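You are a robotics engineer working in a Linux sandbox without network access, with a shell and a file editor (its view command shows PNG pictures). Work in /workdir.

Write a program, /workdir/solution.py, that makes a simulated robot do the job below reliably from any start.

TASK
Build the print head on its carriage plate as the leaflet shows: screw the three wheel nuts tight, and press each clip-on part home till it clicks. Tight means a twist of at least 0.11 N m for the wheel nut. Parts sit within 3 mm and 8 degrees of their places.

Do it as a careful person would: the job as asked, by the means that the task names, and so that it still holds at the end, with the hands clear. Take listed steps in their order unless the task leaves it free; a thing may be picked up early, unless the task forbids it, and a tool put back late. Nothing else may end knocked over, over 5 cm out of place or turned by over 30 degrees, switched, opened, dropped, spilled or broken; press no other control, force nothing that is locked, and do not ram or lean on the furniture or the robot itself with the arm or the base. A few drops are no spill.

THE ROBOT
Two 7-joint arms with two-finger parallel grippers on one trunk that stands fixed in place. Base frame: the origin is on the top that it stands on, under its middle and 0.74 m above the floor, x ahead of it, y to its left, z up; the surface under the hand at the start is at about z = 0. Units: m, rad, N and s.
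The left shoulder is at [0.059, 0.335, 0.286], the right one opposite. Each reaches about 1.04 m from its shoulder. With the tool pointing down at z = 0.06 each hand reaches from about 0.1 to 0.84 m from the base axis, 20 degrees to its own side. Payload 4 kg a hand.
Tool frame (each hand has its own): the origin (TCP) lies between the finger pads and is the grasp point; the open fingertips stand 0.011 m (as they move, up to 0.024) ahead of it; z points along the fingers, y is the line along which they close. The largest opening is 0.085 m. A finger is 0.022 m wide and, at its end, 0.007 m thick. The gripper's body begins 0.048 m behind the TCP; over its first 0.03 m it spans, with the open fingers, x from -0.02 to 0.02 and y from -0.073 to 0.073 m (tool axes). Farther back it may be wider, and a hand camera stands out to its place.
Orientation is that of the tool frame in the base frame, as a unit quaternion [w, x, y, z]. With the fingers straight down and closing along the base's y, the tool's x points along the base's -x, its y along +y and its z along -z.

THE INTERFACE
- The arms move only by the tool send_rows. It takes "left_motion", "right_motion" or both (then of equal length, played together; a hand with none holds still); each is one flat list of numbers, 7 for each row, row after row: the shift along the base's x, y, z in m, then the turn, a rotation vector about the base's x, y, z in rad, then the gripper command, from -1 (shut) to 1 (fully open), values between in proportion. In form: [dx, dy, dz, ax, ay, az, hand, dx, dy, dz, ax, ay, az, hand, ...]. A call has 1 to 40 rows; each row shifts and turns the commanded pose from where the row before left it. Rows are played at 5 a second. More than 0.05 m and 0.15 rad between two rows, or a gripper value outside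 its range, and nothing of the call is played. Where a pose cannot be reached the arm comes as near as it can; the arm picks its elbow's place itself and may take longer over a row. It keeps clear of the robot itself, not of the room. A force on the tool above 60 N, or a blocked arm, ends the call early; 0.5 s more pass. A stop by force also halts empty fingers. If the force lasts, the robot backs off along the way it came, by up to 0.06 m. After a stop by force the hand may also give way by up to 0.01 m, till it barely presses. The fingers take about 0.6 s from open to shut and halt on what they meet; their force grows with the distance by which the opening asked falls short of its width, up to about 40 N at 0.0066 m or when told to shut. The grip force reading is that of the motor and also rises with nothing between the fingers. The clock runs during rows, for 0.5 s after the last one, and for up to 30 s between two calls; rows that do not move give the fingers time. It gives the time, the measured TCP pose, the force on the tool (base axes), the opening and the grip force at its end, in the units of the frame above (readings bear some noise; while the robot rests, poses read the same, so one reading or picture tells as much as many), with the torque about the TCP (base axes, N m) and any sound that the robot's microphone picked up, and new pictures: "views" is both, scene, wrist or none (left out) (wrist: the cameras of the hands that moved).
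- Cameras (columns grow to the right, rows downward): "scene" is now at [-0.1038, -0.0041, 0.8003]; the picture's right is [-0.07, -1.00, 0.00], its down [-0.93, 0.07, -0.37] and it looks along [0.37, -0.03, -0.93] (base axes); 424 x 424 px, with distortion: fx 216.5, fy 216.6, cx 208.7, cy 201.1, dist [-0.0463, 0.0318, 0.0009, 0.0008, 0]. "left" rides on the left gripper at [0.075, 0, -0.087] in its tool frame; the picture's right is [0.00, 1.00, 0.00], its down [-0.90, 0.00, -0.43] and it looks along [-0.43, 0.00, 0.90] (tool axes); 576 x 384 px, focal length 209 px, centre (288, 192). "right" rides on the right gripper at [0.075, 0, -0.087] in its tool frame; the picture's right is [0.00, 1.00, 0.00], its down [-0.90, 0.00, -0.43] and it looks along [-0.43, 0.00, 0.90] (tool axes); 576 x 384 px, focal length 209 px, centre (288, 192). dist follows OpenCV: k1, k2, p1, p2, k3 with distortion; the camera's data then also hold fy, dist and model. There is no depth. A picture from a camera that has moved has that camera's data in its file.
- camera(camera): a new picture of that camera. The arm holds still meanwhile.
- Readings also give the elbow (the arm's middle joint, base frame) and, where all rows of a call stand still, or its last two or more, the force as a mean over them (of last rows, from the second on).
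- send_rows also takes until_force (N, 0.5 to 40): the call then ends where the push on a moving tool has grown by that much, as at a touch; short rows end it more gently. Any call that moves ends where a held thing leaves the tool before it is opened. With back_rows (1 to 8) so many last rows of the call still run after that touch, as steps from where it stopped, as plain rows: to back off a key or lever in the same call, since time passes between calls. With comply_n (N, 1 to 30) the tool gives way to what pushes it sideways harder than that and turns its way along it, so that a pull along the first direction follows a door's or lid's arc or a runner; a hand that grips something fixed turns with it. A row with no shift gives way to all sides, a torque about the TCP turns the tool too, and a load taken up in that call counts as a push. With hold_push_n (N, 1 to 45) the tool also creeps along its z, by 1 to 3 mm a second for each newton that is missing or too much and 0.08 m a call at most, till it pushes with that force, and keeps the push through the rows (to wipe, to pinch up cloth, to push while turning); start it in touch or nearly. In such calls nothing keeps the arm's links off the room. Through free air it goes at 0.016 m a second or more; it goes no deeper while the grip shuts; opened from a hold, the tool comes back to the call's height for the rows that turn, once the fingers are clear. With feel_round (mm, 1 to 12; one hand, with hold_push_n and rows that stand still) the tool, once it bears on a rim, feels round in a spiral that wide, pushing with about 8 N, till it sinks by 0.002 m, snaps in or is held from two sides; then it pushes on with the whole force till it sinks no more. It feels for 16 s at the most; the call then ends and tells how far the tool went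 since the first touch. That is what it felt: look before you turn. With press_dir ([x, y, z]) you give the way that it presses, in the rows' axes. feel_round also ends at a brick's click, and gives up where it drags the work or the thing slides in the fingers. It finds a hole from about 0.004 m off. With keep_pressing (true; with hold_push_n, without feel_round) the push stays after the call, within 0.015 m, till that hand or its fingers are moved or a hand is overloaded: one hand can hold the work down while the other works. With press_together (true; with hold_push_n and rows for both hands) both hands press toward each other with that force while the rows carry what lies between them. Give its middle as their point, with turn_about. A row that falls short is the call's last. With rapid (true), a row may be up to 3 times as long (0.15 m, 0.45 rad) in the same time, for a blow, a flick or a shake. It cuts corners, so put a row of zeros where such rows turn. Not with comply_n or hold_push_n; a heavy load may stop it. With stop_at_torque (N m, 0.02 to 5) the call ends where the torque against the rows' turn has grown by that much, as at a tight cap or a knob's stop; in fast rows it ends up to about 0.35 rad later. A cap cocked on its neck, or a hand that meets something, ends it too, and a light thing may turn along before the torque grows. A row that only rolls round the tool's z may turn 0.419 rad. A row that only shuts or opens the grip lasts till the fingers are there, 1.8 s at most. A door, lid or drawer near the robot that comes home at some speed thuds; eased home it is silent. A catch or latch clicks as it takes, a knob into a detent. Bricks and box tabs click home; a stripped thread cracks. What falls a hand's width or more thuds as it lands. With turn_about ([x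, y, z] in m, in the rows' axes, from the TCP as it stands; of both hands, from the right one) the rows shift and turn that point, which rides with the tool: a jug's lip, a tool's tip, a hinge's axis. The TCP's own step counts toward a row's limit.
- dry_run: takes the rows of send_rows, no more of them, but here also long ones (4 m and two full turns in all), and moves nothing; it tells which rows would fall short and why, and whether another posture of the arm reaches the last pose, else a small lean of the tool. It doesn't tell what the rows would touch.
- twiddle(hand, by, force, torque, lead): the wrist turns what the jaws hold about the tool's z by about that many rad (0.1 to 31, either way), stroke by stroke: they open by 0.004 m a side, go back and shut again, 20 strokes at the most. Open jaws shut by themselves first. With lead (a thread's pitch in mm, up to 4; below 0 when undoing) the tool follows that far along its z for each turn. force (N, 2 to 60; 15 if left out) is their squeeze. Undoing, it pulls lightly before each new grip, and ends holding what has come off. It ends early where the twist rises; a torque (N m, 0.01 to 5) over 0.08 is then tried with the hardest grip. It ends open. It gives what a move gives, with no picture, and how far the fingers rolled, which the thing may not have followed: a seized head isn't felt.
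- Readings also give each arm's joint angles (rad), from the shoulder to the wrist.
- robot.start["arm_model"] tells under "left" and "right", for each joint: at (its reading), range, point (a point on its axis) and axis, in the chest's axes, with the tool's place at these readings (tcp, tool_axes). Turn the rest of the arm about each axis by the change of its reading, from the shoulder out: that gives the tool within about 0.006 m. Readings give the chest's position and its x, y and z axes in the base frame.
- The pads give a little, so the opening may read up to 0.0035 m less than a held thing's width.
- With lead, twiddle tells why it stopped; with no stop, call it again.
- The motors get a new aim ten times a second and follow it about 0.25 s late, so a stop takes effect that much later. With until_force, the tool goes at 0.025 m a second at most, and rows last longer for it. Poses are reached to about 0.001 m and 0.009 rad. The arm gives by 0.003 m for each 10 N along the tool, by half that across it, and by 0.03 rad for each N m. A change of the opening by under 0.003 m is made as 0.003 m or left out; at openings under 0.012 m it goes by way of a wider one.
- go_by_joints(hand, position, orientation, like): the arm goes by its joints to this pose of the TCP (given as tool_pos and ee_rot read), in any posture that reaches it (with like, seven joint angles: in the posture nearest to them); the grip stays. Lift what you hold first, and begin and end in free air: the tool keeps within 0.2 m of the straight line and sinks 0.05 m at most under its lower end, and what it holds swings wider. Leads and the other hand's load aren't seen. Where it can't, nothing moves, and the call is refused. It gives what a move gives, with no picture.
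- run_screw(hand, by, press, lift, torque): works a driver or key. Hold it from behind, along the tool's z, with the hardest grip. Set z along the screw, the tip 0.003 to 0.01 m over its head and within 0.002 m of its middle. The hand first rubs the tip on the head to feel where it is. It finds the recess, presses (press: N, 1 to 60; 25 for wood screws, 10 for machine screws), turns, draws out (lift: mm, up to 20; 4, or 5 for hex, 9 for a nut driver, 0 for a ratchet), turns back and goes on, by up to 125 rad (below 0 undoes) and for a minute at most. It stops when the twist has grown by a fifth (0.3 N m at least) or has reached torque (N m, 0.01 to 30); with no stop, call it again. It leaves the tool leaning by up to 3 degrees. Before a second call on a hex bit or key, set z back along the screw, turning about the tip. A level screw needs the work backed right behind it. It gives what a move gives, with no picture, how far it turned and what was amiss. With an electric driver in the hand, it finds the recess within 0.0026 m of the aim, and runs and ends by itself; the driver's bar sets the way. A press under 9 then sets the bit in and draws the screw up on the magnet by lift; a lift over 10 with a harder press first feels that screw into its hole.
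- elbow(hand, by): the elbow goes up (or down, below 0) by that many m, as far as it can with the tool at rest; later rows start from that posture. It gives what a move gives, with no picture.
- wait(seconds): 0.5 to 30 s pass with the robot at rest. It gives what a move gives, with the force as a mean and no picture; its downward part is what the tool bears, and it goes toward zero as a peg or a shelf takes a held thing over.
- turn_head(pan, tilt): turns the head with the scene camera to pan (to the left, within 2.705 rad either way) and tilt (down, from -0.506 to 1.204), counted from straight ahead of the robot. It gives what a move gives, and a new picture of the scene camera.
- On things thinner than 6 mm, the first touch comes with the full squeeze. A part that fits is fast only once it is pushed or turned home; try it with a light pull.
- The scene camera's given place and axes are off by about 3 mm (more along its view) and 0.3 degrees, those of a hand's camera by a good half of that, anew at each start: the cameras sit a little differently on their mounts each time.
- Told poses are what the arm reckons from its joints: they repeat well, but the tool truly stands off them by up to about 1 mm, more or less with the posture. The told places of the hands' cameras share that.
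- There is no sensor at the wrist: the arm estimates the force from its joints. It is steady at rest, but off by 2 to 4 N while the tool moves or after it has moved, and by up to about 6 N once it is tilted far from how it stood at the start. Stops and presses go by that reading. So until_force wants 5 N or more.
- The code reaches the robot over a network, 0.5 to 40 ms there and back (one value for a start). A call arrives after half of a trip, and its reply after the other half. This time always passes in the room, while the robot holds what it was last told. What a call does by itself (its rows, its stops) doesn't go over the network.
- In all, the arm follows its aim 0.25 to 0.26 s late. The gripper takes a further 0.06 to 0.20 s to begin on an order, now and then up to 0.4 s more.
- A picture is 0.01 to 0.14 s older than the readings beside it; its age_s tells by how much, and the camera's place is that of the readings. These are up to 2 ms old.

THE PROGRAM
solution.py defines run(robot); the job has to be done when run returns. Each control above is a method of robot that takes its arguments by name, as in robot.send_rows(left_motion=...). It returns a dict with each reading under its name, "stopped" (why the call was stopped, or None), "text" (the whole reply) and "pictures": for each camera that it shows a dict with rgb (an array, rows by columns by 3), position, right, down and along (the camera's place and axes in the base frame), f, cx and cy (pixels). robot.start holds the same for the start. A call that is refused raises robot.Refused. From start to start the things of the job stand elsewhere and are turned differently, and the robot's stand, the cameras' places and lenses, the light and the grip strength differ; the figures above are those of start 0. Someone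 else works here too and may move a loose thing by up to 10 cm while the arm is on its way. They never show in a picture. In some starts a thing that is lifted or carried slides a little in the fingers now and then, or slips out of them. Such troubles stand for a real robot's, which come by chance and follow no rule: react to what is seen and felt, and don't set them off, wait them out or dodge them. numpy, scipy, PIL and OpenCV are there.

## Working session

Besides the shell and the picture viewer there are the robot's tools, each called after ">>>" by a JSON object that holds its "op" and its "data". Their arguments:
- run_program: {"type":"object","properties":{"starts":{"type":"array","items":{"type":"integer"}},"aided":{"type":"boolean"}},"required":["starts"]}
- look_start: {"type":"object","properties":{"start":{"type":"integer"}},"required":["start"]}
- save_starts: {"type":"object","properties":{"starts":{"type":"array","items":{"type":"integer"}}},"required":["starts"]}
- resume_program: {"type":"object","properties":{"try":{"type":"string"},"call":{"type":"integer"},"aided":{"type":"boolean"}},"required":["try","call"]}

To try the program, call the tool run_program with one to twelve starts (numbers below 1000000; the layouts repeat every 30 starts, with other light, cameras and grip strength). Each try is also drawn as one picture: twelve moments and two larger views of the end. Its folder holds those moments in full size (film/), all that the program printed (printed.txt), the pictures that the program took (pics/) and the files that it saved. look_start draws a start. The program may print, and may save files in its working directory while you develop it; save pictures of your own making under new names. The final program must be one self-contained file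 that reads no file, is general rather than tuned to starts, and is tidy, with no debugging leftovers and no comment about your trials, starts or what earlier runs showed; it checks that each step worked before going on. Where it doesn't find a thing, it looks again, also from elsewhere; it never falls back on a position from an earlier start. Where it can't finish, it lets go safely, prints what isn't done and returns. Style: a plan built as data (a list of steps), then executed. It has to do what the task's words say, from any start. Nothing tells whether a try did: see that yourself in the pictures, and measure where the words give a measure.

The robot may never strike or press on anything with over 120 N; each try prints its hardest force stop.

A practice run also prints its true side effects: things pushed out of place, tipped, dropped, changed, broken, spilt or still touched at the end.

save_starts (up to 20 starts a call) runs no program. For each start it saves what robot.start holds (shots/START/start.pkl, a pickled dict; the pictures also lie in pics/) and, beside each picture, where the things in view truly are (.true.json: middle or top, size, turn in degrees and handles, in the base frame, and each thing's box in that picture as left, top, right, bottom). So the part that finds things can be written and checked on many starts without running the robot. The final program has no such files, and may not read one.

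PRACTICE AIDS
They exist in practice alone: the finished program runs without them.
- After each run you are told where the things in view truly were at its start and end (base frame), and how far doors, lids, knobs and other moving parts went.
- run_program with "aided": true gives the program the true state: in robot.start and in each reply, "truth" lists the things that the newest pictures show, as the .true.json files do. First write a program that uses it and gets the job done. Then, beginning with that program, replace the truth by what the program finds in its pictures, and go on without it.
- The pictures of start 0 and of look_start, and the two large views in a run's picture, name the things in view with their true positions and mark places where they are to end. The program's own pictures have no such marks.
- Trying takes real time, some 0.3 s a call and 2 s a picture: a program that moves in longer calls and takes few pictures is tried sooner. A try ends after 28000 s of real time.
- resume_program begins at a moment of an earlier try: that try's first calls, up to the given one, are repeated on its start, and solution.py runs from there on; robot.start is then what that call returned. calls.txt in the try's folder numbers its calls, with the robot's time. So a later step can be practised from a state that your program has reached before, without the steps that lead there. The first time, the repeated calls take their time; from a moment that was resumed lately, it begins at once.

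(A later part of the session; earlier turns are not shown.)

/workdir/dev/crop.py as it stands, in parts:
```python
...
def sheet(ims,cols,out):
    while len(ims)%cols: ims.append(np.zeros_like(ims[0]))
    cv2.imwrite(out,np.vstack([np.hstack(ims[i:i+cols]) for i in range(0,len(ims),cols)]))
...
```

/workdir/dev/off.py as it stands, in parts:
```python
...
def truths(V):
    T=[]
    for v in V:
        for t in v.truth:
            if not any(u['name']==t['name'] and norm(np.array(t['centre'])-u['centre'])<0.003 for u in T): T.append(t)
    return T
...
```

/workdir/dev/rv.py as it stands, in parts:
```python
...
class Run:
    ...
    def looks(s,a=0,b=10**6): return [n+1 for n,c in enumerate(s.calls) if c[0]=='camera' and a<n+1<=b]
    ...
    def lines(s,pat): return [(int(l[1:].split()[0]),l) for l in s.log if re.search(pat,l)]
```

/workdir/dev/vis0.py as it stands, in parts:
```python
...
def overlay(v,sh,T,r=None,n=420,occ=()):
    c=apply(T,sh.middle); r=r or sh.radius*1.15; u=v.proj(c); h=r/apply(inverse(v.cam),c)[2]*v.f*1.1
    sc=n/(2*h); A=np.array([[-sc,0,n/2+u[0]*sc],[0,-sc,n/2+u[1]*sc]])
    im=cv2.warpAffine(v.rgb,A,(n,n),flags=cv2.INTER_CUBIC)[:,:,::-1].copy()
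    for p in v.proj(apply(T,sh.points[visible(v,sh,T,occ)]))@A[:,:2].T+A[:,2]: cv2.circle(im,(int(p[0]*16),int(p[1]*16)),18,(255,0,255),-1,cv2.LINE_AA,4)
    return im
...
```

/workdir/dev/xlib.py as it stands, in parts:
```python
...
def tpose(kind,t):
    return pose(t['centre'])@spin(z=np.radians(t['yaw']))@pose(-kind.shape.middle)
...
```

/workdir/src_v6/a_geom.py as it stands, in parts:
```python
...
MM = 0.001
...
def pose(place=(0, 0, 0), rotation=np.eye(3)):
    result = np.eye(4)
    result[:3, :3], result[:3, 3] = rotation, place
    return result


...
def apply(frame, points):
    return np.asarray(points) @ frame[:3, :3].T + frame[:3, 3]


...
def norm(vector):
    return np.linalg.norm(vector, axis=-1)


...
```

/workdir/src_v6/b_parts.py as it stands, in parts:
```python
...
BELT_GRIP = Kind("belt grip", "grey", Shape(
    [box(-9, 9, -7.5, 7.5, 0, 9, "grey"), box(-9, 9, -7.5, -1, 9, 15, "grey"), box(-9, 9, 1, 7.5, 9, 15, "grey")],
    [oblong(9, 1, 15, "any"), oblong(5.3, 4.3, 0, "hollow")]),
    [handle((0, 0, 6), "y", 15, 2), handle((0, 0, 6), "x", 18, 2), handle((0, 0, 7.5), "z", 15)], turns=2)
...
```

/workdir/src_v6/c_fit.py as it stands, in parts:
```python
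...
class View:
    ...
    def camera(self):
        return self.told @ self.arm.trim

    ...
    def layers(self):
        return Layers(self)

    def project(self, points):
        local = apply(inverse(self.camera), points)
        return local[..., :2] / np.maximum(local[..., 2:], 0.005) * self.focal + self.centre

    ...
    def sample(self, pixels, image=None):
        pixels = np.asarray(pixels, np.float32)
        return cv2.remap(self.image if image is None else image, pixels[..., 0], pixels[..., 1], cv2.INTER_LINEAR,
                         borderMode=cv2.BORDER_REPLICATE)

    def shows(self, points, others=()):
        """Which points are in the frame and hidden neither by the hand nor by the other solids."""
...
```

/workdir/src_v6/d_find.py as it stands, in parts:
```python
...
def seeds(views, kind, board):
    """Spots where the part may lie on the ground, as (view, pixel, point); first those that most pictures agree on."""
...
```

```bash
cd /workdir; cat src/c_fit.py
```

```text
# ---------------------------------------------------------------- laying shapes over pictures

Edges = namedtuple("Edges", "points found across weight")


class View:
    """One picture of a hand's camera, with what stood in the way when it was taken."""

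    def __init__(self, picture, arm):
        self.arm, self.tool = arm, arm.tool
        axes = np.array([picture["right"], picture["down"], picture["along"]]).T
        self.told = pose(picture["position"], Rotation.from_matrix(axes).as_matrix())
        self.focal, self.centre = picture["f"], np.array([picture["cx"], picture["cy"]]) - 0.5
        self.rgb = picture["rgb"]
        self.image = cv2.GaussianBlur(self.rgb.astype(np.float32), (0, 0), 0.6)
        self.size = np.array(self.rgb.shape[1::-1])
        self.blinds = [(hand_solid(round(arm.opening / MM)), self.tool)] + [(COLUMN, foot) for foot in arm.feet]

    @property
    def camera(self):
        return self.told @ self.arm.trim

    @cached_property
    def layers(self):
        return Layers(self)

    def project(self, points):
        local = apply(inverse(self.camera), points)
        return local[..., :2] / np.maximum(local[..., 2:], 0.005) * self.focal + self.centre

    def ray(self, pixels):
        flat = (np.asarray(pixels) - self.centre) / self.focal
        return np.concatenate([flat, np.ones_like(flat[..., :1])], axis=-1) @ self.camera[:3, :3].T

    def on_level(self, pixels, height):
        eye, ray = self.camera[:3, 3], self.ray(pixels)
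        return eye + ray * ((height - eye[2]) / np.minimum(ray[..., 2], -1e-3))[..., None]

    def sample(self, pixels, image=None):
        pixels = np.asarray(pixels, np.float32)
        return cv2.remap(self.image if image is None else image, pixels[..., 0], pixels[..., 1], cv2.INTER_LINEAR,
                         borderMode=cv2.BORDER_REPLICATE)

    def shows(self, points, others=()):
        """Which points are in the frame and hidden neither by the hand nor by the other solids."""
        pixels, eye = self.project(points), self.camera[:3, 3]
        shown = ((pixels > 4) & (pixels < self.size - 5)).all(1)
        for solid, frame in [*self.blinds, *others]:
            back = inverse(frame)
            local, source = apply(back, points), apply(back, eye)
            way = unit(source - local)
            near = shown & (norm(np.cross(solid.middle - local, way)) < solid.radius)
            if near.any():
                shown[near] = ~solid.hides(local[near], source, 0.6 * MM)
        return shown

    def outline(self, shape, frame, others=()):
        """Indices of the shape's edge points that show, and whether each lies on a silhouette."""
        eye = apply(inverse(frame), self.camera[:3, 3])
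        way = unit(eye - shape.points)
        left, right = (shape.left * way).sum(1), (shape.right * way).sum(1)
        silhouette = (left > 0) != (right > 0)
        chosen = np.flatnonzero(np.where(shape.rounded, silhouette, np.maximum(left, right) > 0.05))
        chosen = chosen[self.shows(apply(frame, shape.points[chosen]), others)]
        chosen = chosen[~shape.hides(shape.points[chosen], eye)]
        return chosen, silhouette[chosen]

    def edges(self, shape, frame, reach, others=()):
        """The picture's edges within so many pixels of the shape's."""
        chosen, silhouette = self.outline(shape, frame, others)
        if len(chosen) < 3:
            return Edges(np.zeros((0, 3)), np.zeros((0, 2)), np.zeros((0, 2)), np.zeros(0))
        points = shape.points[chosen]
        pixels = self.project(apply(frame, points))
        along = unit(self.project(apply(frame, points + 0.1 * MM * shape.along[chosen])) - pixels)
        across = along[:, ::-1] * [1, -1]
        steps = np.arange(-reach - 1, reach + 1.01, 0.5)
        lines = pixels[:, None] + steps[:, None] * across[:, None]
        profile = sum(self.sample(lines + aside * along[:, None]) for aside in (-0.8, 0, 0.8)) / 3
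        slope = norm(profile[:, 2:] - profile[:, :-2])
        before, here, after = slope[:, :-2], slope[:, 1:-1], slope[:, 2:]
        merit = np.minimum(here, 40 + 0.2 * here) * (here >= before) * (here > after)
        merit *= np.exp(-0.5 * (steps[2:-2] / (0.8 * reach)) ** 2)
        best = np.arange(len(chosen)), merit.argmax(1)
        bend = np.minimum(before[best] - 2 * here[best] + after[best], -1e-6)
        offset = steps[2:-2][best[1]] + 0.5 * np.clip(0.5 * (before[best] - after[best]) / bend, -0.5, 0.5)
        weight = np.clip((here[best] - 5) / 20, 0, 1) * (merit[best] > 0)
        weight *= np.minimum(shape.length[chosen] / (1.3 * MM), 1.5)

        # A crease that runs close beside another edge is blurred into it.
        apart = pixels[None] - pixels[:, None]
        sideways = np.abs((apart * across[:, None]).sum(2))
        beside = (np.abs((apart * along[:, None]).sum(2)) < 1.5) & (sideways > 0.5) & (np.abs(across @ across.T) > 0.8)
        weight *= np.where(silhouette, 1, np.clip((np.where(beside, sideways, 9).min(1) - 2.5) / 2, 0, 1))
        return Edges(points, pixels + offset[:, None] * across, across, weight)


def spread(shifts, turns):
    """Standard deviations of a pose, from mm and degrees along or about x, y and z."""
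    return np.r_[MM * np.broadcast_to(shifts, 3), np.radians(np.broadcast_to(turns, 3))]


def edge_equations(view, frame, edges, reach):
    """Weighted misses in pixels, and how a twist of the shape and one of the camera change them."""
    relative = inverse(view.camera) @ frame
    local = apply(relative, edges.points)
    flat = local[:, :2] / local[:, 2:]
    miss = ((flat * view.focal + view.centre - edges.found) * edges.across).sum(1)
    pull = np.c_[edges.across, -(edges.across * flat).sum(1)] * view.focal / local[:, 2:]
    own = pull @ relative[:3, :3]
    trust = np.sqrt(edges.weight / (1 + (miss / max(0.35, reach / 4)) ** 2)) / max(0.6, reach / 3)
    return (trust * miss, trust[:, None] * np.c_[own, np.cross(edges.points, own)],
            -trust[:, None] * np.c_[pull, np.cross(local, pull)])


def fit(views, shape, guess, doubt, reaches=(4, 3, 2, 1.5, 1.5), others=(), level=False):
    """The pose near the guess at which the shape's edges lie on those of the pictures.

    The doubt is along the shape's own axes or, with level, along the base's.
    """
    frame = guess
    axes = np.kron(np.eye(2), guess[:3, :3] if level else np.eye(3)) / doubt[:, None]
    for reach in reaches:
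        found = [view.edges(shape, frame, reach, others) for view in views]
        for _ in range(2):
            misses, slopes, _ = zip(*(edge_equations(view, frame, edges, reach) for view, edges in zip(views, found)))
            misses, slopes = np.concatenate([*misses, axes @ twist_between(guess, frame)]), np.vstack([*slopes, axes])
            frame = twisted(frame, -np.linalg.solve(slopes.T @ slopes, slopes.T @ misses))
    return frame


def agreement(views, shape, frame, others=()):
    """The share of the shape's edges that the pictures confirm, and how many edge points show."""
    hits = []
    for view in views:
        edges = view.edges(shape, frame, 2, others)
        miss = norm(view.project(apply(frame, edges.points)) - edges.found)
        hits.append(np.minimum(3 * edges.weight, 1) * np.exp(-0.5 * (miss / 0.6) ** 2))
    hits = np.concatenate(hits)
    return (hits.mean() if len(hits) else 0.0), len(hits)


def calibrate(views, guess, others=()):
    """Finds the plate, and with it how each hand's camera sits on its mount."""
    arms = list(dict.fromkeys(view.arm for view in views))
    doubts = np.concatenate([spread((20, 20, 0.01), (0.05, 0.05, 10))] + [spread(3, 0.4)] * len(arms))
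    frame = guess
    for reach in (7, 5, 4, 3, 2, 2, 1.5, 1.5):
        found = [view.edges(PLATE, frame, reach, others) for view in views]
        for _ in range(2):
            off = [twist_between(guess, frame)] + [twist_between(np.eye(4), arm.trim) for arm in arms]
            misses, slopes = [np.concatenate(off) / doubts], [np.diag(1 / doubts)]
            for view, edges in zip(views, found):
                miss, by_plate, by_camera = edge_equations(view, frame, edges, reach)
                misses.append(miss)
                slopes.append(np.hstack([by_plate] + [by_camera * (arm is view.arm) for arm in arms]))
            misses, slopes = np.concatenate(misses), np.vstack(slopes)
            step = -np.linalg.solve(slopes.T @ slopes, slopes.T @ misses).reshape(-1, 6)
            frame = twisted(frame, step[0])
            for arm, twist in zip(arms, step[1:]):
                arm.trim = twisted(arm.trim, twist)
    return frame
```

```bash
cd /workdir; cat src/d_find.py; cat dev/rv.py; cat dev/r1.py; ls runs/022_start84 runs/022_start84/pics | head -20
```

```text
# ---------------------------------------------------------------- finding things by their paints and outlines

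ANY_HUE = (-99, 399)
# Ranges of hue (degrees), saturation and brightness (1 is the table's).
PAINTS = {"red": (-16, 17, 0.34, 2, 0.2, 9), "orange": (17, 35, 0.53, 2, 0.45, 9), "yellow": (37, 60, 0.52, 2, 0.5, 9),
          "green": (65, 135, 0.3, 2, 0.15, 9), "teal": (125, 193, 0.22, 2, 0.2, 9),
          "blue": (194, 235, 0.22, 2, 0.25, 9), "purple": (255, 340, 0.25, 2, 0.05, 9),
          "wood": (20, 62, 0.15, 0.6, 0.7, 9), "white": (*ANY_HUE, -1, 0.27, 0.7, 9),
          "metal": (*ANY_HUE, -1, 0.33, 0.4, 9), "grey": (*ANY_HUE, -1, 0.2, 0.72, 1.5),
          "shade": (*ANY_HUE, -1, 0.55, -1, 0.75), "black": (*ANY_HUE, -1, 2, -1, 0.68),
          "soot": (*ANY_HUE, -1, 2, -1, 0.42)}
SIDE_PAINTS = {"grey": "shade"}                                     # how upright faces look, where that differs
BORDER_PAINTS = {"black": "soot", "grey": None, "white": None}      # what must not go on past a part's outline
PATCH_COLOURS = np.float32([(0, 0, 0), (1, 1, 0), (1, 0, 1), (0, 1, 1), (1, 0, 0), (0, 1, 0), (0, 0, 1), (1, 1, 1)] * 2)


def table_colour(views):
    pixels = np.concatenate([view.image[:220:4, ::4].reshape(-1, 3) for view in views])
    top = pixels.max(1)
    return np.median(pixels[(top - pixels.min(1) < 0.22 * top) & (top > 50) & (top < 235)], axis=0)


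def edge_field(image):
    """Strength and direction of an image's edges, as vectors at the double angle."""
    across, down = (cv2.Sobel(image, cv2.CV_32F, *order, scale=1 / 8) for order in ((1, 0), (0, 1)))
    total = np.ones((1, 3), np.float32)
    return cv2.merge([cv2.transform(across * across - down * down, total), cv2.transform(2 * across * down, total)])


def fill(image, pixels, value):
    cv2.fillConvexPoly(image, cv2.convexHull(np.round(16 * pixels).astype(np.int32)), value, shift=4)


class Layers:
    """What the search reads from a picture: where it is clear of the hand, its edges and its paints."""

    def __init__(self, view):
        self.paints = {}
        self.hsv = cv2.cvtColor(view.image / view.arm.table_colour, cv2.COLOR_RGB2HSV)
        self.clear = np.pad(np.ones(view.size[::-1] - 4, np.float32), 2)
        for solid, frame in view.blinds:
            for piece in solid.pieces:
                corners = apply(frame, piece.corners)
                if apply(inverse(view.camera), corners)[:, 2].min() > 0.005:
                    fill(self.clear, view.project(corners), 0)
        self.clear = cv2.erode(self.clear, np.ones((3, 3)))
        edges = edge_field(np.log(view.image + 40))
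        self.edges = cv2.split(edges * (self.clear / (norm(edges) + 0.055 ** 2))[..., None])

    def paint(self, name):
        if name not in self.paints:
            ranges, share = np.reshape(PAINTS[name], (3, 2)).tolist(), self.clear
            hue, *others = cv2.split(self.hsv)
            hue = hue - 360 * (hue > 340 + ranges[0][1]).astype(np.float32) if name == "red" else hue
            for values, (low, high), softness in zip([hue, *others], ranges, (6, 0.12, 0.2)):
                share = share * np.clip(np.minimum(values - low, high - values) / softness + 0.5, 0, 1)
            self.paints[name] = share
        return self.paints[name]


def patches(view, shape, frame):
    """The shape as the view would show it, from far to near: pixels around each patch, its paint, if it is lit."""
    eye, up, found = apply(inverse(frame), view.camera[:3, 3]), frame[2, :3], []
    for hull, paint in sorted(zip(shape.hulls, shape.paints), key=lambda pair: -norm(pair[0].points.mean(0) - eye)):
        pixels = view.project(apply(frame, hull.points))
        lit = (hull.equations[:, :3] @ up > 0.8) & (hull.equations @ np.r_[eye, 1] > 0)
        found.append((pixels, SIDE_PAINTS.get(paint, paint), False))
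        if lit.any() and np.ptp(hull.equations[lit, :3], axis=0).max() < 0.1:
            found.append((pixels[hull.simplices[lit].ravel()], paint, True))
    return found + [(view.project(apply(frame, mark.line)), mark.paint, True) for mark in shape.marks
                    if mark.paint and mark.normal @ (eye - mark.line[0]) > 0]


def likeness(view, kind, frame, reach=1):
    """How well the picture shows the part there, give or take so many pixels: a score up to 1, the part's
    clear area in pixels, and the best shift."""
    layers, drawn = view.layers, patches(view, kind.shape, frame)
    pixels = np.vstack([patch[0] for patch in drawn])
    corner, size = np.floor(pixels.min(0)) - 4, np.ceil(np.ptp(pixels, axis=0)).astype(int) + 10
    if size.max() > 250 or (corner + size < 0).any() or (corner > view.size).any():
        return 0.0, 0.0, np.zeros(2)

    def window(layer, margin):
        return cv2.getRectSubPix(layer, tuple((size + 2 * margin).tolist()), tuple(corner + (size - 1) / 2))

    def mean_over(layer, weights):
        return cv2.matchTemplate(window(layer, reach), weights, cv2.TM_CCORR) / (np.abs(weights).sum() + 1e-6)

    looks, stencil = list(dict.fromkeys(patch[1:] for patch in drawn)), np.zeros(size[::-1], np.uint8)
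    for patch in drawn:
        fill(stencil, patch[0] - corner, looks.index(patch[1:]) + 1)
    clear = window(layers.clear, 0)
    area = float(clear[stencil > 0].sum())
    if area < 0.45 * np.count_nonzero(stencil):
        return 0.0, 0.0, np.zeros(2)

    logs, weights = 0, 0
    for paint in {paint for paint, _ in looks} - {"any", "hollow"}:
        mask = clear * np.array([False] + [paint == other for other, _ in looks])[stencil]
        logs = logs + np.sqrt(mask.sum()) * np.log(0.1 + 0.9 * mean_over(layers.paint(paint), mask).clip(0))
        weights += np.sqrt(mask.sum())
    score = np.exp(logs / (weights + 1e-6))
    if border := BORDER_PAINTS.get(kind.paint, kind.paint):
        near, far = (cv2.dilate(stencil, np.ones((width, width))) > 0 for width in (3, 9))
        score *= 1 - 0.8 * mean_over(layers.paint(border), clear * (far & ~near))
    lines = edge_field(cv2.GaussianBlur(PATCH_COLOURS[stencil], (0, 0), 0.6)) * clear[..., None]
    score *= np.clip(sum(mean_over(layers.edges[k], lines[..., k].copy()) * np.abs(lines[..., k]).sum() for k in (0, 1))
                     / (norm(lines).sum() + 1e-6), 0, 1)
    _, best, _, where = cv2.minMaxLoc(score)
    return best, area, np.array(where) - reach


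def hollow_evidence(view, mark, frame, by_rim):
    """From 1, if a hollow shows where the mark has it, to -1, if that face is plain; 0 if it is out of sight.

    A hollow is dark or, if light falls into it, at least has a sharp rim at both ends."""
    middle = mark.line[:-1].mean(0)
    rim, way = (mark.line[1:] + mark.line[:-1]) / 2 - middle, apply(inverse(frame), view.camera[:3, 3]) - middle
    outer, facing = rim + 1.4 * MM * unit(rim), unit(way) @ mark.normal
    if facing < 0.28 or norm(way) > 0.35 or not view.shows(apply(frame, middle + outer)).all():
        return 0.0

    def light(lines):
        return np.log(view.sample(view.project(apply(frame, middle + np.array(lines)))).max(2) + 5)

    evidence = (np.percentile(light([outer]), 35) - np.percentile(light([0.4 * rim]), 60)) / 0.15 - 1
    if by_rim:
        end = rim[np.abs(unit(rim) @ way).argmin()]
        line = end + MM * np.arange(-2, 1.1, 0.5)[:, None] * unit(end)
        aside = 1.2 * MM * np.cross(mark.normal, unit(end))
        profiles = sum(light([line + k * aside, k * aside - line]) for k in (-1, 0, 1)) / 3
        steps = np.abs(profiles[:, 2:] - profiles[:, :-2]).max(1) + 1e-3
        evidence = max(evidence, np.log(steps / 0.055).mean() / 0.6)
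    return min(1, 2 * facing) * np.clip(evidence, -1, 1)


def grille_evidence(view, frame):
    """Above 0, up to 1, if the guard's bright bars show at the height where the frame has them."""
    rings = GRILLE[int(apply(inverse(frame), view.camera[:3, 3])[2] < 0)]
    gaps, bars = np.log(view.sample(view.project(apply(frame, rings))) + 20).reshape(2, 2, -1).mean((0, 2))
    return np.clip((bars - gaps) / 0.25, -1, 1)


def score_of(views, kind, frame):
    """How well the pictures together show the part there."""
    scores, areas, _ = zip(*(likeness(view, kind, frame) for view in views))
    return np.average(scores, weights=np.add(areas, 1e-6))


def level_grid(step):
    """Points on the table top, as far as the arms reach."""
    x, y = np.meshgrid(np.arange(0, 0.62, step), np.arange(-0.6, 0.6, step), indexing="ij")
    return np.dstack([x, y, np.full_like(x, PLATE_TOP)])


def find_board(views):
    """The rough frame of the wooden board with the pale plate on it, or None."""
    step = 4 * MM
    grid = level_grid(step)
    wood, seen = 0, 0
    for view in views:
        pixels, weight = view.project(grid), norm(grid - view.camera[:3, 3]) ** -3
        wood = wood + weight * view.sample(pixels, view.layers.paint("wood"))
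        seen = seen + weight * view.sample(pixels, view.layers.clear)
    wood = np.pad((2 * wood - seen) / (seen + 1), 60).astype(np.float32)
    offsets = step * np.dstack([*np.mgrid[-102:103, -102:103], np.zeros((205, 205))])
    found = []
    for yaw in np.radians(np.arange(0, 360, 3)):
        gaps = BOARD.gaps(offsets.reshape(-1, 3) @ turn(yaw * UP) - 4 * MM * UP)
        pattern = np.select([gaps[:, -1] < MM, gaps[:, 0] < MM, gaps[:, 0] < 20 * MM], [-3, 1, -2]).astype(np.float32)
        _, best, _, (column, row) = cv2.minMaxLoc(cv2.matchTemplate(wood, pattern.reshape(205, 205), cv2.TM_CCORR))
        found.append((best / np.abs(pattern).sum(), yaw, grid[0, 0] + step * np.array([row + 42, column + 42, 0])))
    score, yaw, place = max(found, key=lambda entry: entry[0])
    return pose(place) @ spin(z=yaw) if score > 0.5 else None


def ground(board, points):
    """The height of the board, or else of the table, under each point."""
    local, height = apply(inverse(board), points), np.zeros(len(points))
    for piece in BOARD.pieces:
        low, high = piece.corners.min(0) + 0.8 * MM, piece.corners.max(0) - 0.8 * MM * (1 - UP)
        over = ((local[:, :2] > low[:2]) & (local[:, :2] < high[:2])).all(1)
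        height[over] = np.maximum(height[over], PLATE_TOP + high[2])
    return height


def on_plate(board, points):
    """Whether any of the points is over the plate or its jig."""
    return BOARD.gaps(apply(inverse(board), points) * (1, 1, 0) - 2 * MM * UP)[:, -1].min() < MM


def behind_leaflet(board, points):
    """How far each point lies behind the leaflet's face."""
    local = apply(inverse(board), points)
    return (local[..., 1] - LEAFLET_FOOT - LEAFLET_LEAN * points[..., 2]) / np.hypot(1, LEAFLET_LEAN)


def rests(kind):
    """Turns that lay a part on each of its different sides, the upright one first."""
    sides = [(0, 0), (0, 1)] + [(2, 0)] * (not kind.two_sided) + [(1, 0)] * (kind.turns in (1, 2))
    return [spin(x * np.pi / 2, y * np.pi / 2) for x, y in sides + [(-1, 0), (0, -1)] * (kind.turns == 1)]


def laid_level(shape, frame, board):
    """The frame in its nearest way of lying, on the ground that most of the shape lies over."""
    upward = frame[:3, :3] @ shape.ups[(shape.ups @ frame[2, :3]).argmax()]
    righting = turn(unit(np.cross(upward, UP)) * np.arccos(min(1, upward[2])))
    frame = turned_about(frame, apply(frame, shape.middle), righting)
    height = np.percentile(ground(board, apply(frame, shape.cloud[::5])), 40, method="lower")
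    return shift(z=height - apply(frame, shape.corners)[:, 2].min()) @ frame


def settled(shape, frame, board):
    """The frame after the shape has sunk and tipped as far as the ground lets it."""
    points, middle = apply(frame, np.vstack([shape.corners, shape.cloud])), apply(frame, shape.middle)
    rise, x, y = linprog([1, 0, 0], -np.c_[np.ones(len(points)), (points - middle)[:, :2]],
                         points[:, 2] - ground(board, points), bounds=[(None, None), (-0.35, 0.35), (-0.35, 0.35)]).x
    return shift(z=rise) @ turned_about(frame, middle, turn([y, -x, 0]))


@dataclass(eq=False)
class Part:
    kind: Kind
    frame: np.ndarray
    score: float
    fallen: bool = False        # whether it may lie in any way and on anything

    def __post_init__(self):
        if self.kind.two_sided and self.frame[2, 2] < -0.7:
            self.frame = self.frame @ turned_about(np.eye(4), self.kind.shape.middle, turn([np.pi, 0, 0]))

    @property
    def place(self):
        return apply(self.frame, self.kind.shape.middle)

    def overlaps(self, other):
        gap = other.kind.shape.gaps(apply(inverse(other.frame), self.place[None])).min()
        return gap < 4 * MM or norm(self.place - other.place) < 9 * MM


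def nearest(views, kind, frame, solids=()):
    """The views that show most of the part, the nearest first."""
    shape, place = kind.shape, apply(frame, kind.shape.middle)
    return sorted((view for view in views if view.shows(apply(frame, shape.cloud[::9]), solids).mean() > 0.6),
                  key=lambda view: norm(view.camera[:3, 3] - place))[:6]


def judged(views, kind, frame, score, fallen=False):
    """The part in that frame or in a twin of it, whichever its details bear out, with the score adjusted for them
    and for lying the right way up."""
    def evidence(frame):
        hollows = sum(hollow_evidence(view, mark, frame, bool(kind.twins))
                      for view in views for mark in kind.shape.marks if mark.paint == "hollow")
        return hollows + sum(grille_evidence(view, frame) for view in views if kind is GUARD)

    frames = [frame, *(frame @ twin for twin in kind.twins)]
    frame = max(frames, key=lambda frame: evidence(frame) + 0.45 * (frame[2, 2] > 0.7))
    return Part(kind, frame, score * (1 + 0.25 * np.clip(evidence(frame), -1, 1) - 0.1 * (frame[2, 2] < 0.98)), fallen)


def measured(views, kind, frame, board):
    """The part, fitted to the nearest pictures of it: lying level or, if that fits better, tipped."""
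    shape, every = kind.shape, nearest(views, kind, frame)
    views = every[:3]
    if not views:
        return Part(kind, frame, 0.0)
    level = laid_level(shape, frame, board)
    level = fit(views, shape, level, spread((4, 4, 0.1), (0.1, 0.1, 8)), (3, 2, 1.5), level=True)
    options, tipped = [(level, 0.0)], settled(shape, level, board)
    if norm(twist_between(level, tipped) * [1, 1, 1, 0.03, 0.03, 0.03]) > 1.5 * MM:
        options += [(fit(views, shape, start, spread((4, 4, 2), 8), (5, 4, 3, 2, 1.5), level=True), 0.025)
                    for start in (frame, tipped)]
    scored = [(score_of(views, kind, option) - oddness, option) for option, oddness in options]
    score, frame = max(scored, key=lambda entry: entry[0])
    return judged(every, kind, frame, score)


def promise(view, kind, board, grid, paint):
    """How much each point of a level grid looks like the part, by its paint and by edges in several
    directions, and how well the view shows that point."""
    pixels, layers, ahead = view.project(grid), view.layers, behind_leaflet(board, grid) < 0
    width = np.sort(np.ptp(kind.painted, axis=0))[1] / 3 / norm(grid[0, 1] - grid[0, 0])
    clear, paint, edges, across, aslant = (cv2.GaussianBlur(view.sample(pixels, layer) * ahead, (0, 0), width)
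                                           for layer in (layers.clear, paint, np.hypot(*layers.edges), *layers.edges))
    return (np.sqrt(paint) * (edges - np.hypot(across, aslant)),
            clear * np.minimum(1, 0.28 / norm(grid - view.camera[:3, 3])) ** 2)


def seeds(views, kind, board):
    """Spots where the part may lie on the ground, as (view, pixel, point); first those that most pictures agree on."""
    found, total, weights = [], 0, 1e-3
    grid = level_grid(2.5 * MM) + (kind.painted[:, 2].mean() - 4 * MM) * UP
    for view in views:
        strength, weight = promise(view, kind, board, grid, view.layers.paint(kind.paint))
        highest = cv2.dilate(strength, np.ones((7, 7)))
        peaks = np.argwhere((strength >= highest) & (strength > 0.05) & (weight > 0.1))
        found += [(strength[at] * weight[at], at, view, view.project(grid[at])) for at in map(tuple, peaks)]
        total, weights = total + weight * highest, weights + weight
    found.sort(key=lambda seed: -np.sqrt(seed[0]) * total[seed[1]] / weights[seed[1]])
    return [(view, pixel, grid[at]) for _, at, view, pixel in found]


def slope_under(board, point, radius):
    """The turn that lays something this wide along the ground, as where it lies across the board's edge."""
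    offsets = np.vstack([circle(share * radius, 0) for share in (0.3, 0.6, 0.9)])
    heights = ground(board, point + offsets)
    _, x, y = np.linalg.lstsq(np.c_[np.ones(len(offsets)), offsets[:, :2]], heights, rcond=None)[0]
    return np.clip([y, -x, 0], -0.3, 0.3)


def part_at(views, view, pixel, kind, board, enough=1.0):
    """The pose in which the part best explains the spot of paint at that pixel.

    Its other sides are not tried once one of them scores enough."""
    shape, painted, guesses = kind.shape, kind.spot, []
    point = view.on_level(pixel, PLATE_TOP)
    reach = int(np.ceil((4 * MM + 0.4 * shape.radius) * view.focal / norm(point - view.camera[:3, 3])))
    slope = slope_under(board, point, shape.radius)
    for rest in rests(kind):
        rest = laid_level(shape, pose(point) @ rest @ pose(-painted), board)
        turns = kind.turns if abs(rest[2, 2]) > 0.7 else 1
        for tilt in [0 * slope] + [slope] * int(norm(slope) > 0.1 and shape.radius > 20 * MM):
            spot, tries = view.on_level(pixel, apply(rest, painted)[2] + 0.015 * norm(tilt)), []
            for yaw in np.radians(range(0, 360 // turns if turns else 1, 12 if turns > 1 else 15)):
                frame = pose(spot, turn(tilt) @ turn(yaw * UP) @ rest[:3, :3]) @ pose(-painted)
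                score, _, pixels = likeness(view, kind, frame, reach)
                tries.append((score, pose(view.on_level(pixel + pixels, spot[2]) - spot) @ frame))
            guesses += sorted(tries, key=lambda entry: -entry[0])[:3]
        best = max(score for score, _ in guesses)
        if best < 0.12 or best > enough:
            break
    parts = [measured(views, kind, frame, board) for score, frame in guesses if score > max(0.2, 0.8 * best)]
    return max(parts, key=lambda part: part.score, default=None)


SURE = 0.3      # the least score of a part that is really there


def search(views, kind, board, known, wanted):
    """Up to so many parts of that kind which lie beside the plate, other than the known ones."""
    tried, parts = [], []
    for view, pixel, point in seeds(views, kind, board):
        sure = [part for part in parts if part.score > SURE + 0.08]
        if len(sure) >= wanted or len(tried) >= 10 + 2 * wanted:
            break
        line = np.array([view.on_level(pixel, height) for height in np.arange(0.003, 0.06, 0.005)])
        if (sum(norm(point - other) < 15 * MM for other in tried) > 1
                or BOARD.gaps(apply(inverse(board), line))[:, -1].min() < 3 * MM
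                or any(part.kind.shape.gaps(apply(inverse(part.frame), line)).min() < MM for part in known + sure)):
            continue
        tried.append(point)
        part = part_at(views, view, pixel, kind, board, SURE + 0.12)
        if part and part.score > SURE and not any(part.overlaps(other) for other in known):
            ranked = sorted(parts + [part], key=lambda part: -part.score)
            parts = [part for k, part in enumerate(ranked) if not any(part.overlaps(other) for other in ranked[:k])]
    return parts[:wanted]


# ---------------------------------------------------------------- finding a part that has fallen onto other things

def unexplained(view, paint, solids):
    """Where the view has that paint, apart from the known solids that have it."""
    free = np.ones(view.size[::-1], np.uint8)
    for solid, frame in solids:
        for piece in solid.pieces:
            corners = apply(frame, piece.corners)
            if piece.paint == paint and apply(inverse(view.camera), corners)[:, 2].min() > 0.02:
                fill(free, view.project(corners), 0)
    return view.layers.paint(paint) * cv2.erode(free, np.ones((3, 3)))


def spots(views, kind, board, solids):
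    """Points at any height where the pictures agree on something like the part, the likeliest first."""
    paints, found = [unexplained(view, kind.paint, solids) for view in views], []
    for height in np.arange(-8, 52, 6) * MM:
        grid = level_grid(3 * MM) + height * UP
        promises = [promise(view, kind, board, grid, paint) for view, paint in zip(views, paints)]
        strengths, weights = np.moveaxis(promises, 1, 0)
        agreed = (weights * np.sqrt(strengths.clip(0))).sum(0) / (weights.sum(0) + 0.5)
        peaks = (agreed >= cv2.dilate(agreed, np.ones((5, 5)))) & (agreed > 0.15)
        found += zip(agreed[peaks], grid[peaks])
    points = []
    for _, point in sorted(found, key=lambda entry: -entry[0]):
        if all(norm((point - other) * (1, 1, 0.4)) > 15 * MM for other in points):
            points.append(point)
    return points


@lru_cache(maxsize=None)
def tumbles(kind):
    """Turns, 18 degrees apart, that lean the part in every way."""
    turns = []
    for tilt in np.radians(range(0, 91 if kind.two_sided else 181, 18)):
        count = max(1, round(20 * np.sin(tilt) / (kind.turns or 20)))
        yaws = 20 if np.sin(tilt) > 0.1 else 20 // (kind.turns or 20)
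        turns += [spin(z=np.pi * yaw / 10) @ spin(y=tilt) @ spin(z=2 * np.pi * roll / count / (kind.turns or 1))
                  for yaw in range(yaws) for roll in range(count)]
    return turns


def meeting(views, pixels, weights, guess):
    """The point near the guess where the rays through the views' pixels meet."""
    ways = [unit(view.ray(pixel)) for view, pixel in zip(views, pixels)]
    across = [weight * (np.eye(3) - np.outer(way, way)) for way, weight in zip(ways, weights)]
    pull = sum(matrix @ (view.camera[:3, 3] - guess) for matrix, view in zip(across, views))
    return guess + np.linalg.solve(sum(across) + 0.002 * np.eye(3), pull)


def propped(views, kind, frame, board, solids):
    """The part, fitted freely to the pictures. It scores less if nothing bears it, or if it cuts into something."""
    shape, views = kind.shape, nearest(views, kind, frame, solids)[:4]
    if len(views) < 2:
        return Part(kind, frame, 0.0)
    frame = fit(views, shape, frame, spread(5, 12), (6, 5, 4, 3, 2, 1.5, 1.5), solids)
    points = apply(frame, shape.cloud[::3])
    gaps = np.min([solid.gaps(apply(inverse(there), points)).min(1) for solid, there in solids], axis=0)
    buried = np.clip(-np.minimum(gaps, points[:, 2] - ground(board, points)) / MM - 1.5, 0, 1).mean()
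    borne = 1.0 if on_plate(board, points) else 0.92 if gaps.min() < 3 * MM else 0.7
    return judged(views, kind, frame, score_of(views, kind, frame) * (borne - 2 * buried), True)


def propped_at(views, kind, point, board, solids):
    """The pose, leaning any way, in which the part best explains the paint around that point."""
    def paint_at(view):
        pixels = view.project(point + 0.3 * kind.shape.radius * np.array([SIDES]))
        return view.sample(pixels, view.layers.paint(kind.paint)).mean()

    near = [view for view in views if view.shows(point[None])[0]]
    near.sort(key=lambda view: norm(view.camera[:3, 3] - point))
    near = sorted(near[:5], key=lambda view: -paint_at(view))[:4]
    tries = [(pose(point) @ tumble @ pose(-kind.spot), [], []) for tumble in tumbles(kind)]
    for view, keep in zip(near, (300, 100, 50, 30)):
        reach = int(np.ceil((4 * MM + 0.3 * kind.shape.radius) * view.focal / norm(point - view.camera[:3, 3])))
        for frame, scores, pixels in tries:
            score, _, offset = likeness(view, kind, frame, reach)
            scores.append(score)
            pixels.append(view.project(point) + offset)
        tries = sorted(tries, key=lambda entry: -sum(entry[1]))[:keep]
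    parts = [propped(views, kind, pose(meeting(near, pixels, scores, point) - point) @ frame, board, solids)
             for frame, scores, pixels in tries[:16] if len(near) > 1 and np.mean(scores) > 0.1]
    return max(parts, key=lambda part: part.score, default=None)


def search_propped(views, kind, board, solids):
    """The best part of that kind which the pictures show besides the known solids, or None."""
    parts = []
    for point in spots(views, kind, board, solids)[:6]:
        part = propped_at(views, kind, point, board, solids)
        if part and part.score > SURE:
            parts.append(part)
            if part.score > SURE + 0.12:
                break
    return max(parts, key=lambda part: part.score, default=None)


def confirmed(views, part, board, others, solids, enough):
    """The part as the pictures show it near its known pose. Unless it lies plainly on the ground, it may be propped."""
    kind, spot = part.kind, apply(part.frame, part.kind.spot)
    found = [measured(views, kind, part.frame, board)]
    found += [part_at(views, view, view.project(spot), kind, board, enough)
              for view in views if view.shows(spot[None])[0]]
    found = [seen for seen in found if seen and not any(seen.overlaps(other) for other in others)]
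    if len(views) > 1 and (part.fallen or all(seen.score < SURE + 0.1 for seen in found)):
        found += [propped(views, kind, part.frame, board, solids), propped_at(views, kind, spot, board, solids)]
    return max(filter(None, found), key=lambda seen: seen.score, default=Part(kind, part.frame, 0.0))
"""Views from a logged run: R=Run(dir); R.view(n) with n = 1-based call number."""
exec(open('/workdir/dev/off.py').read())
import re
class Run:
    def __init__(s,d):
        s.d=d if d.startswith('/') else '/workdir/runs/'+d
        s.start,s.calls=pickle.load(open(s.d+'/calls.pkl','rb')); s.log=open(s.d+'/log.txt').read().split('\n')
        s.files=dict(zip(s.looks(),sorted([f for f in glob.glob(s.d+'/pics/*.png') if not os.path.basename(f).startswith('000')],key=lambda f:int(os.path.basename(f).split('_')[0]))))
        class Rb: start=s.start; Refused=Exception
        s.arms={k:Arm(Rb,k) for k in('left','right')}
        for l in s.log:
            m=re.search(r'board (\w+) \[(.*?)\] trim \[(.*?)\]',l)
            if m:
                f=lambda t:(lambda v:pose(v[:3]*MM,turn(np.radians(v[3:]))))(np.array(t.split(),float))
                a=s.arms[m[1]]; a.board=f(m[2]); a.trim=f(m[3])
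        for k,a in s.arms.items():
            ns=[n for n in s.looks() if s.calls[n-1][1]['camera']==k][:5]
            a.table_colour=table_colour([s.view(n) for n in ns])
    def looks(s,a=0,b=10**6): return [n+1 for n,c in enumerate(s.calls) if c[0]=='camera' and a<n+1<=b]
    def view(s,n):
        name,k,d=s.calls[n-1]; side=k['camera']; arm=s.arms[side]; arm.reply=s.start
        for c in s.calls[:n][::-1]:
            if c[0]!='camera' and isinstance(c[2],dict) and (c[1].get('hand')==side or side+'_motion' in c[1]): arm.reply=c[2]; break
        p=dict(d['pictures'][side]); p['rgb']=cv2.imread(s.files[n])[:,:,::-1].copy()
        v=View(p,arm); v.truth=d.get('truth',[]); v.n=n; v.opening=arm.opening; return v
    def lines(s,pat): return [(int(l[1:].split()[0]),l) for l in s.log if re.search(pat,l)]
exec(open('/workdir/dev/rv.py').read())
# usage: r1.py RUN n:x,y,z,r ...
R=Run(sys.argv[1]); ims=[]
for a in sys.argv[2:]:
    if ':' not in a and '_' in a: R=Run(a); continue
    n,c=a.split(':'); c=np.array(c.split(','),float)*MM
    ims.append(overlay(R.view(int(n)),[(SPACER.shape,np.eye(4))],c=c[:3],r=c[3],n=400,dots=False))
sheet(ims,4)
runs/022_start84:
calls.pkl
calls.txt
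film
film.png
log.txt
pics
printed.txt
solution.py

runs/022_start84/pics:
000_left.json
000_left.png
000_right.json
000_right.png
000_scene.json
000_scene.png
006_left.json
006_left.png
008_left.json
```

```bash
cd /workdir; export OPENBLAS_NUM_THREADS=1; cat dev/off.py | head -40; cat > dev/q4.py <<'E'
exec(open('/workdir/dev/rv.py').read())
R=Run('022_start84'); board=R.arms['left'].board
for a,b in ((0,36),(448,469)):
    views=[R.view(n) for n in R.looks(a,b)]
    print(len(views))
    for view,pixel,point in seeds(views,BELT_GRIP,board)[:25]: print(view.n,np.round(point/MM),end=' | ')
    print()
E
python3 dev/q4.py
```

```text
import glob,pickle,time,sys,os
for f in sorted(glob.glob('/workdir/src/*.py')): exec(open(f).read())
np.set_printoptions(precision=2,suppress=True,linewidth=170)
class FakeArm(Arm):
    def __init__(s,side): s.side=side; s.trim=np.eye(4); s.feet=[shift(0.06,0.33),shift(0.06,-0.33)]
ARMS={s:FakeArm(s) for s in('left','right')}
def LV(f,arms=ARMS):
    d=pickle.load(open(f,'rb')); a=arms[d['side']]; a.reply=d['reply']; v=View(d['reply']['pictures'][d['side']],a); v.d=d; v.truth=d['reply'].get('truth',[]); return v
def show(T): return np.r_[T[:3,3]/MM,np.degrees(turn_of(T))]
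def overlay(v,items,c=None,r=None,n=420,occ=(),dots=True):
    sh,T=items[0]
    c=apply(T,sh.middle) if c is None else c; r=r or sh.radius*1.15; u=v.project(c); h=r/apply(inverse(v.camera),c)[2]*v.focal*1.1
    sc=n/(2*h); A=np.array([[sc,0,n/2-u[0]*sc],[0,sc,n/2-u[1]*sc]])
    im=cv2.warpAffine(v.rgb,A,(n,n),flags=cv2.INTER_CUBIC)[:,:,::-1].copy()
    for k,(sh,T) in enumerate(items if dots else []):
        for p in v.project(apply(T,sh.points[v.outline(sh,T,list(occ)+items[:k]+items[k+1:])[0]]))@A[:,:2].T+A[:,2]: cv2.circle(im,(int(p[0]*16),int(p[1]*16)),16,(255,0,255),-1,cv2.LINE_AA,4)
    return im
def sheet(ims,cols,out='v.png'):
    ims=list(ims)
    while len(ims)%cols: ims.append(np.zeros_like(ims[0]))
    cv2.imwrite(out,np.vstack([np.hstack(ims[i:i+cols]) for i in range(0,len(ims),cols)]))
import json
NAMES={'spacer':'wheel spacer','wheel':'carriage wheel','nut':'wheel nut','saddle':'hot end saddle','hot end':'hot end','clamp':'hot end clamp','shroud':'fan shroud','fan':'hot end fan','guard':'fan guard','blower':'part blower','probe':'bed probe','belt grip':'belt grip'}
ALL=[SPACER,WHEEL,NUT,SADDLE,HOT_END,CLAMP,SHROUD,FAN,GUARD,BLOWER,PROBE,BELT_GRIP]
BYNAME={NAMES[k.name]:k for k in ALL}
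S12=[0,3,7,10,14,15,17,19,23,27,28,29]
def tpose(kind,t): return pose(t['centre'])@spin(z=np.radians(t['yaw']))@pose(-kind.shape.middle)
def survey(s,pat='*_s[0-9].pkl'): return [LV(f) for f in sorted(glob.glob(f'/workdir/runs/012_start{s}/'+pat))]
def truths(V):
    T=[]
    for v in V:
        for t in v.truth:
            if not any(u['name']==t['name'] and norm(np.array(t['centre'])-u['centre'])<0.003 for u in T): T.append(t)
    return T
def load(s,pat='*.pkl'):
    V=survey(s,pat)
    for side,a in ARMS.items():
        a.trim=np.eye(4); a.table_colour=table_colour([v for v in V if v.arm is a][:5])
    class J: pass
    js=[]
16
12 [ 102. -195.   18.] | 25 [ 102. -193.   18.] | 12 [  90. -195.   18.] | 6 [355. 332.  18.] | 4 [355. 332.  18.] | 34 [ 100. -190.   18.] | 4 [305. 225.  18.] | 25 [ 120. -198.   18.] | 10 [315. 132.  18.] | 8 [318. 130.  18.] | 12 [ 128. -208.   18.] | 8 [358. 335.  18.] | 25 [318. 137.  18.] | 36 [320. 135.  18.] | 29 [315. 132.  18.] | 10 [310. 220.  18.] | 23 [315. 130.  18.] | 10 [ 122. -198.   18.] | 27 [182. -30.  18.] | 32 [322. 132.  18.] | 21 [182. -35.  18.] | 10 [182. -28.  18.] | 29 [180. -38.  18.] | 27 [195. -30.  18.] | 4 [320. 132.  18.] | 
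10
469 [255.  20.  18.] | 456 [250.  17.  18.] | 465 [385. -38.  18.] | 467 [322.   2.  18.] | 465 [515.  80.  18.] | 454 [318.  12.  18.] | 465 [292. -28.  18.] | 454 [395. -63.  18.] | 456 [365. -25.  18.] | 456 [325.   5.  18.] | 454 [395.  75.  18.] | 469 [312.  12.  18.] | 458 [248. -20.  18.] | 467 [252.  -5.  18.] | 469 [245. -20.  18.] | 467 [260.  50.  18.] | 458 [365. -35.  18.] | 467 [290. -30.  18.] | 454 [250.  20.  18.] | 456 [298. -30.  18.] | 467 [368.  35.  18.] | 458 [252.  20.  18.] | 467 [242. -68.  18.] | 458 [292. -25.  18.] | 465 [272. -40.  18.] | 
```

```bash
cd /workdir; export OPENBLAS_NUM_THREADS=1; cat > dev/q4.py <<'E'
exec(open('/workdir/dev/rv.py').read())
R=Run('022_start84'); board=R.arms['left'].board
P=np.array([[.452,.154,.017],[.5085,.086,.008]])
for a,b in ((0,36),(448,469)):
    views=[R.view(n) for n in R.looks(a,b)]
    S=seeds(views,BELT_GRIP,board)
    for p in P: print([(i,v.n) for i,(v,px,pt) in enumerate(S) if norm(pt[:2]-p[:2])<.016][:8],len(S))
ims=[]
for n in (6,8,25,32,456,465):
    v=R.view(n)
    for p in P:
        im=overlay(v,[(BELT_GRIP.shape,pose(p))],c=p,r=.04,n=260,dots=False); ims.append(im)
sheet(ims,6)
print(R.arms['left'].table_colour,R.arms['right'].table_colour)
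E
python3 dev/q4.py
```

```text
[(130, 8), (151, 29), (158, 8), (176, 34), (180, 34), (200, 29), (205, 19), (231, 6)] 730
[(41, 19), (50, 8), (51, 25), (52, 29), (113, 25), (167, 19), (178, 12), (194, 8)] 730
[(53, 454), (101, 454), (104, 465), (138, 452), (139, 452), (162, 465), (216, 469)] 326
[(4, 465), (29, 454), (97, 465), (119, 454), (123, 458), (151, 452), (172, 452)] 326
[163.86 159.25 148.28] [137.99 136.1  128.36]
```

View /workdir/v.png

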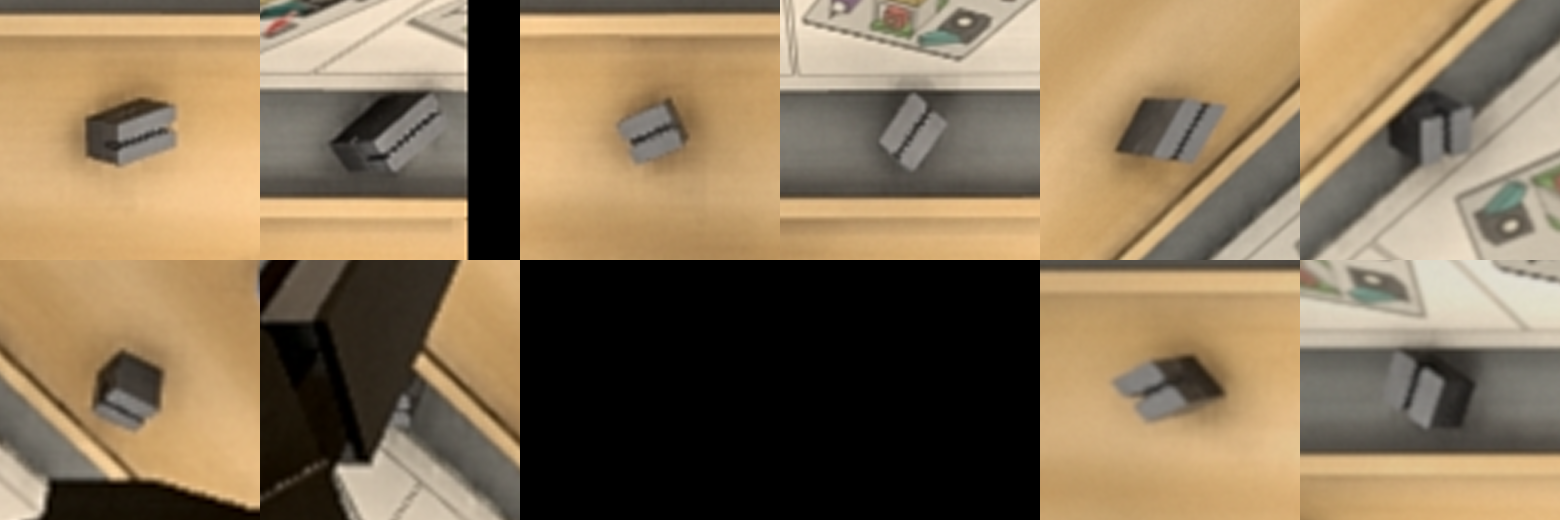

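```bash
cd /workdir; export OPENBLAS_NUM_THREADS=1; ls runs/012_start0 2>/dev/null | head -30 | tr '\n' ' '; ls shots/0 shots/0/pics | head -30 | tr '\n' ' '; cat > dev/q5.py <<'E'
exec(open('/workdir/dev/rv.py').read())
for d in sorted(glob.glob('/workdir/runs/02[12]_*')):
    R=Run(d); n0=R.lines('board left')[0][0]; views=[R.view(n) for n in R.looks(0,n0)]
    T=[t for t in truths(views) if t['name']=='belt grip']; board=R.arms['left'].board
    S=seeds(views,BELT_GRIP,board)
    for t in T:
        F=tpose(BELT_GRIP,t); pts=apply(F,MM*np.array([(x,y,15) for x in(-5,0,5) for y in(-4.5,4.5)])); out=[]
        for v in views:
            if v.shows(pts).all() and norm(v.camera[:3,3]-pts[0])<.36:
                h=np.median(v.sample(v.project(pts)[None],v.layers.hsv)[0],0); out.append(h[1:])
        out=np.array(out); print(d[-7:],t['centre'],'sat',np.percentile(out[:,0],[0,50,100]),'val',np.percentile(out[:,1],[0,50,100]),'rank',[i for i,(v,px,pt) in enumerate(S) if norm(pt[:2]-t['centre'][:2])<.016][:3])
E
python3 dev/q5.py
```

```text
000_s0.pkl 001_s1.pkl 002_s2.pkl 003_s3.pkl 004_s4.pkl 005_s0.pkl 006_s1.pkl 007_s2.pkl 008_s3.pkl 009_s4.pkl calls.txt film.png printed.txt solution.py shots/0: pics start.pkl  shots/0/pics: 000_left.json 000_left.png 000_left.true.json 000_right.json 000_right.png 000_right.true.json 000_scene.json 000_scene.png 000_scene.true.json start73 [0.424, 0.088, 0.017] sat [0.02 0.03 0.09] val [0.88 1.05 1.32] rank [47, 48, 49]
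start73 [0.461, 0.015, 0.017] sat [0.02 0.03 0.04] val [0.94 1.13 1.29] rank [39, 40, 52]
start76 [0.386, 0.077, 0.017] sat [0.03 0.04 0.05] val [0.92 1.21 1.27] rank [29, 30, 31]
start76 [0.371, 0.219, 0.017] sat [0.03 0.05 0.09] val [1.02 1.08 1.22] rank [47, 61, 67]
start78 [0.457, -0.081, 0.017] sat [0.02 0.04 0.08] val [0.92 1.1  1.2 ] rank [34, 39, 43]
start78 [0.47, -0.178, 0.017] sat [0.03 0.03 0.04] val [1.05 1.09 1.33] rank [32, 38, 84]
start80 [0.449, 0.086, 0.008] sat [0.03 0.03 0.03] val [0.95 1.07 1.22] rank [24, 39, 44]
start80 [0.363, 0.146, 0.017] sat [0.03 0.03 0.07] val [0.9  1.16 1.4 ] rank [76, 77, 82]
start81 [0.426, -0.271, 0.017] sat [0.03 0.04 0.2 ] val [0.91 1.05 1.1 ] rank [54, 62, 105]
start81 [0.412, 0.106, 0.017] sat [0.02 0.05 0.12] val [0.75 1.03 1.26] rank [34, 74, 98]
start84 [0.452, 0.155, 0.017] sat [0.03 0.05 0.37] val [0.8  0.93 1.16] rank [130, 151, 158]
start86 [0.471, 0.04, 0.017] sat [0.03 0.03 0.03] val [0.75 1.04 1.2 ] rank [82, 83, 90]
start86 [0.457, 0.095, 0.017] sat [0.03 0.03 0.06] val [0.76 1.05 1.22] rank [58, 60, 103]
```

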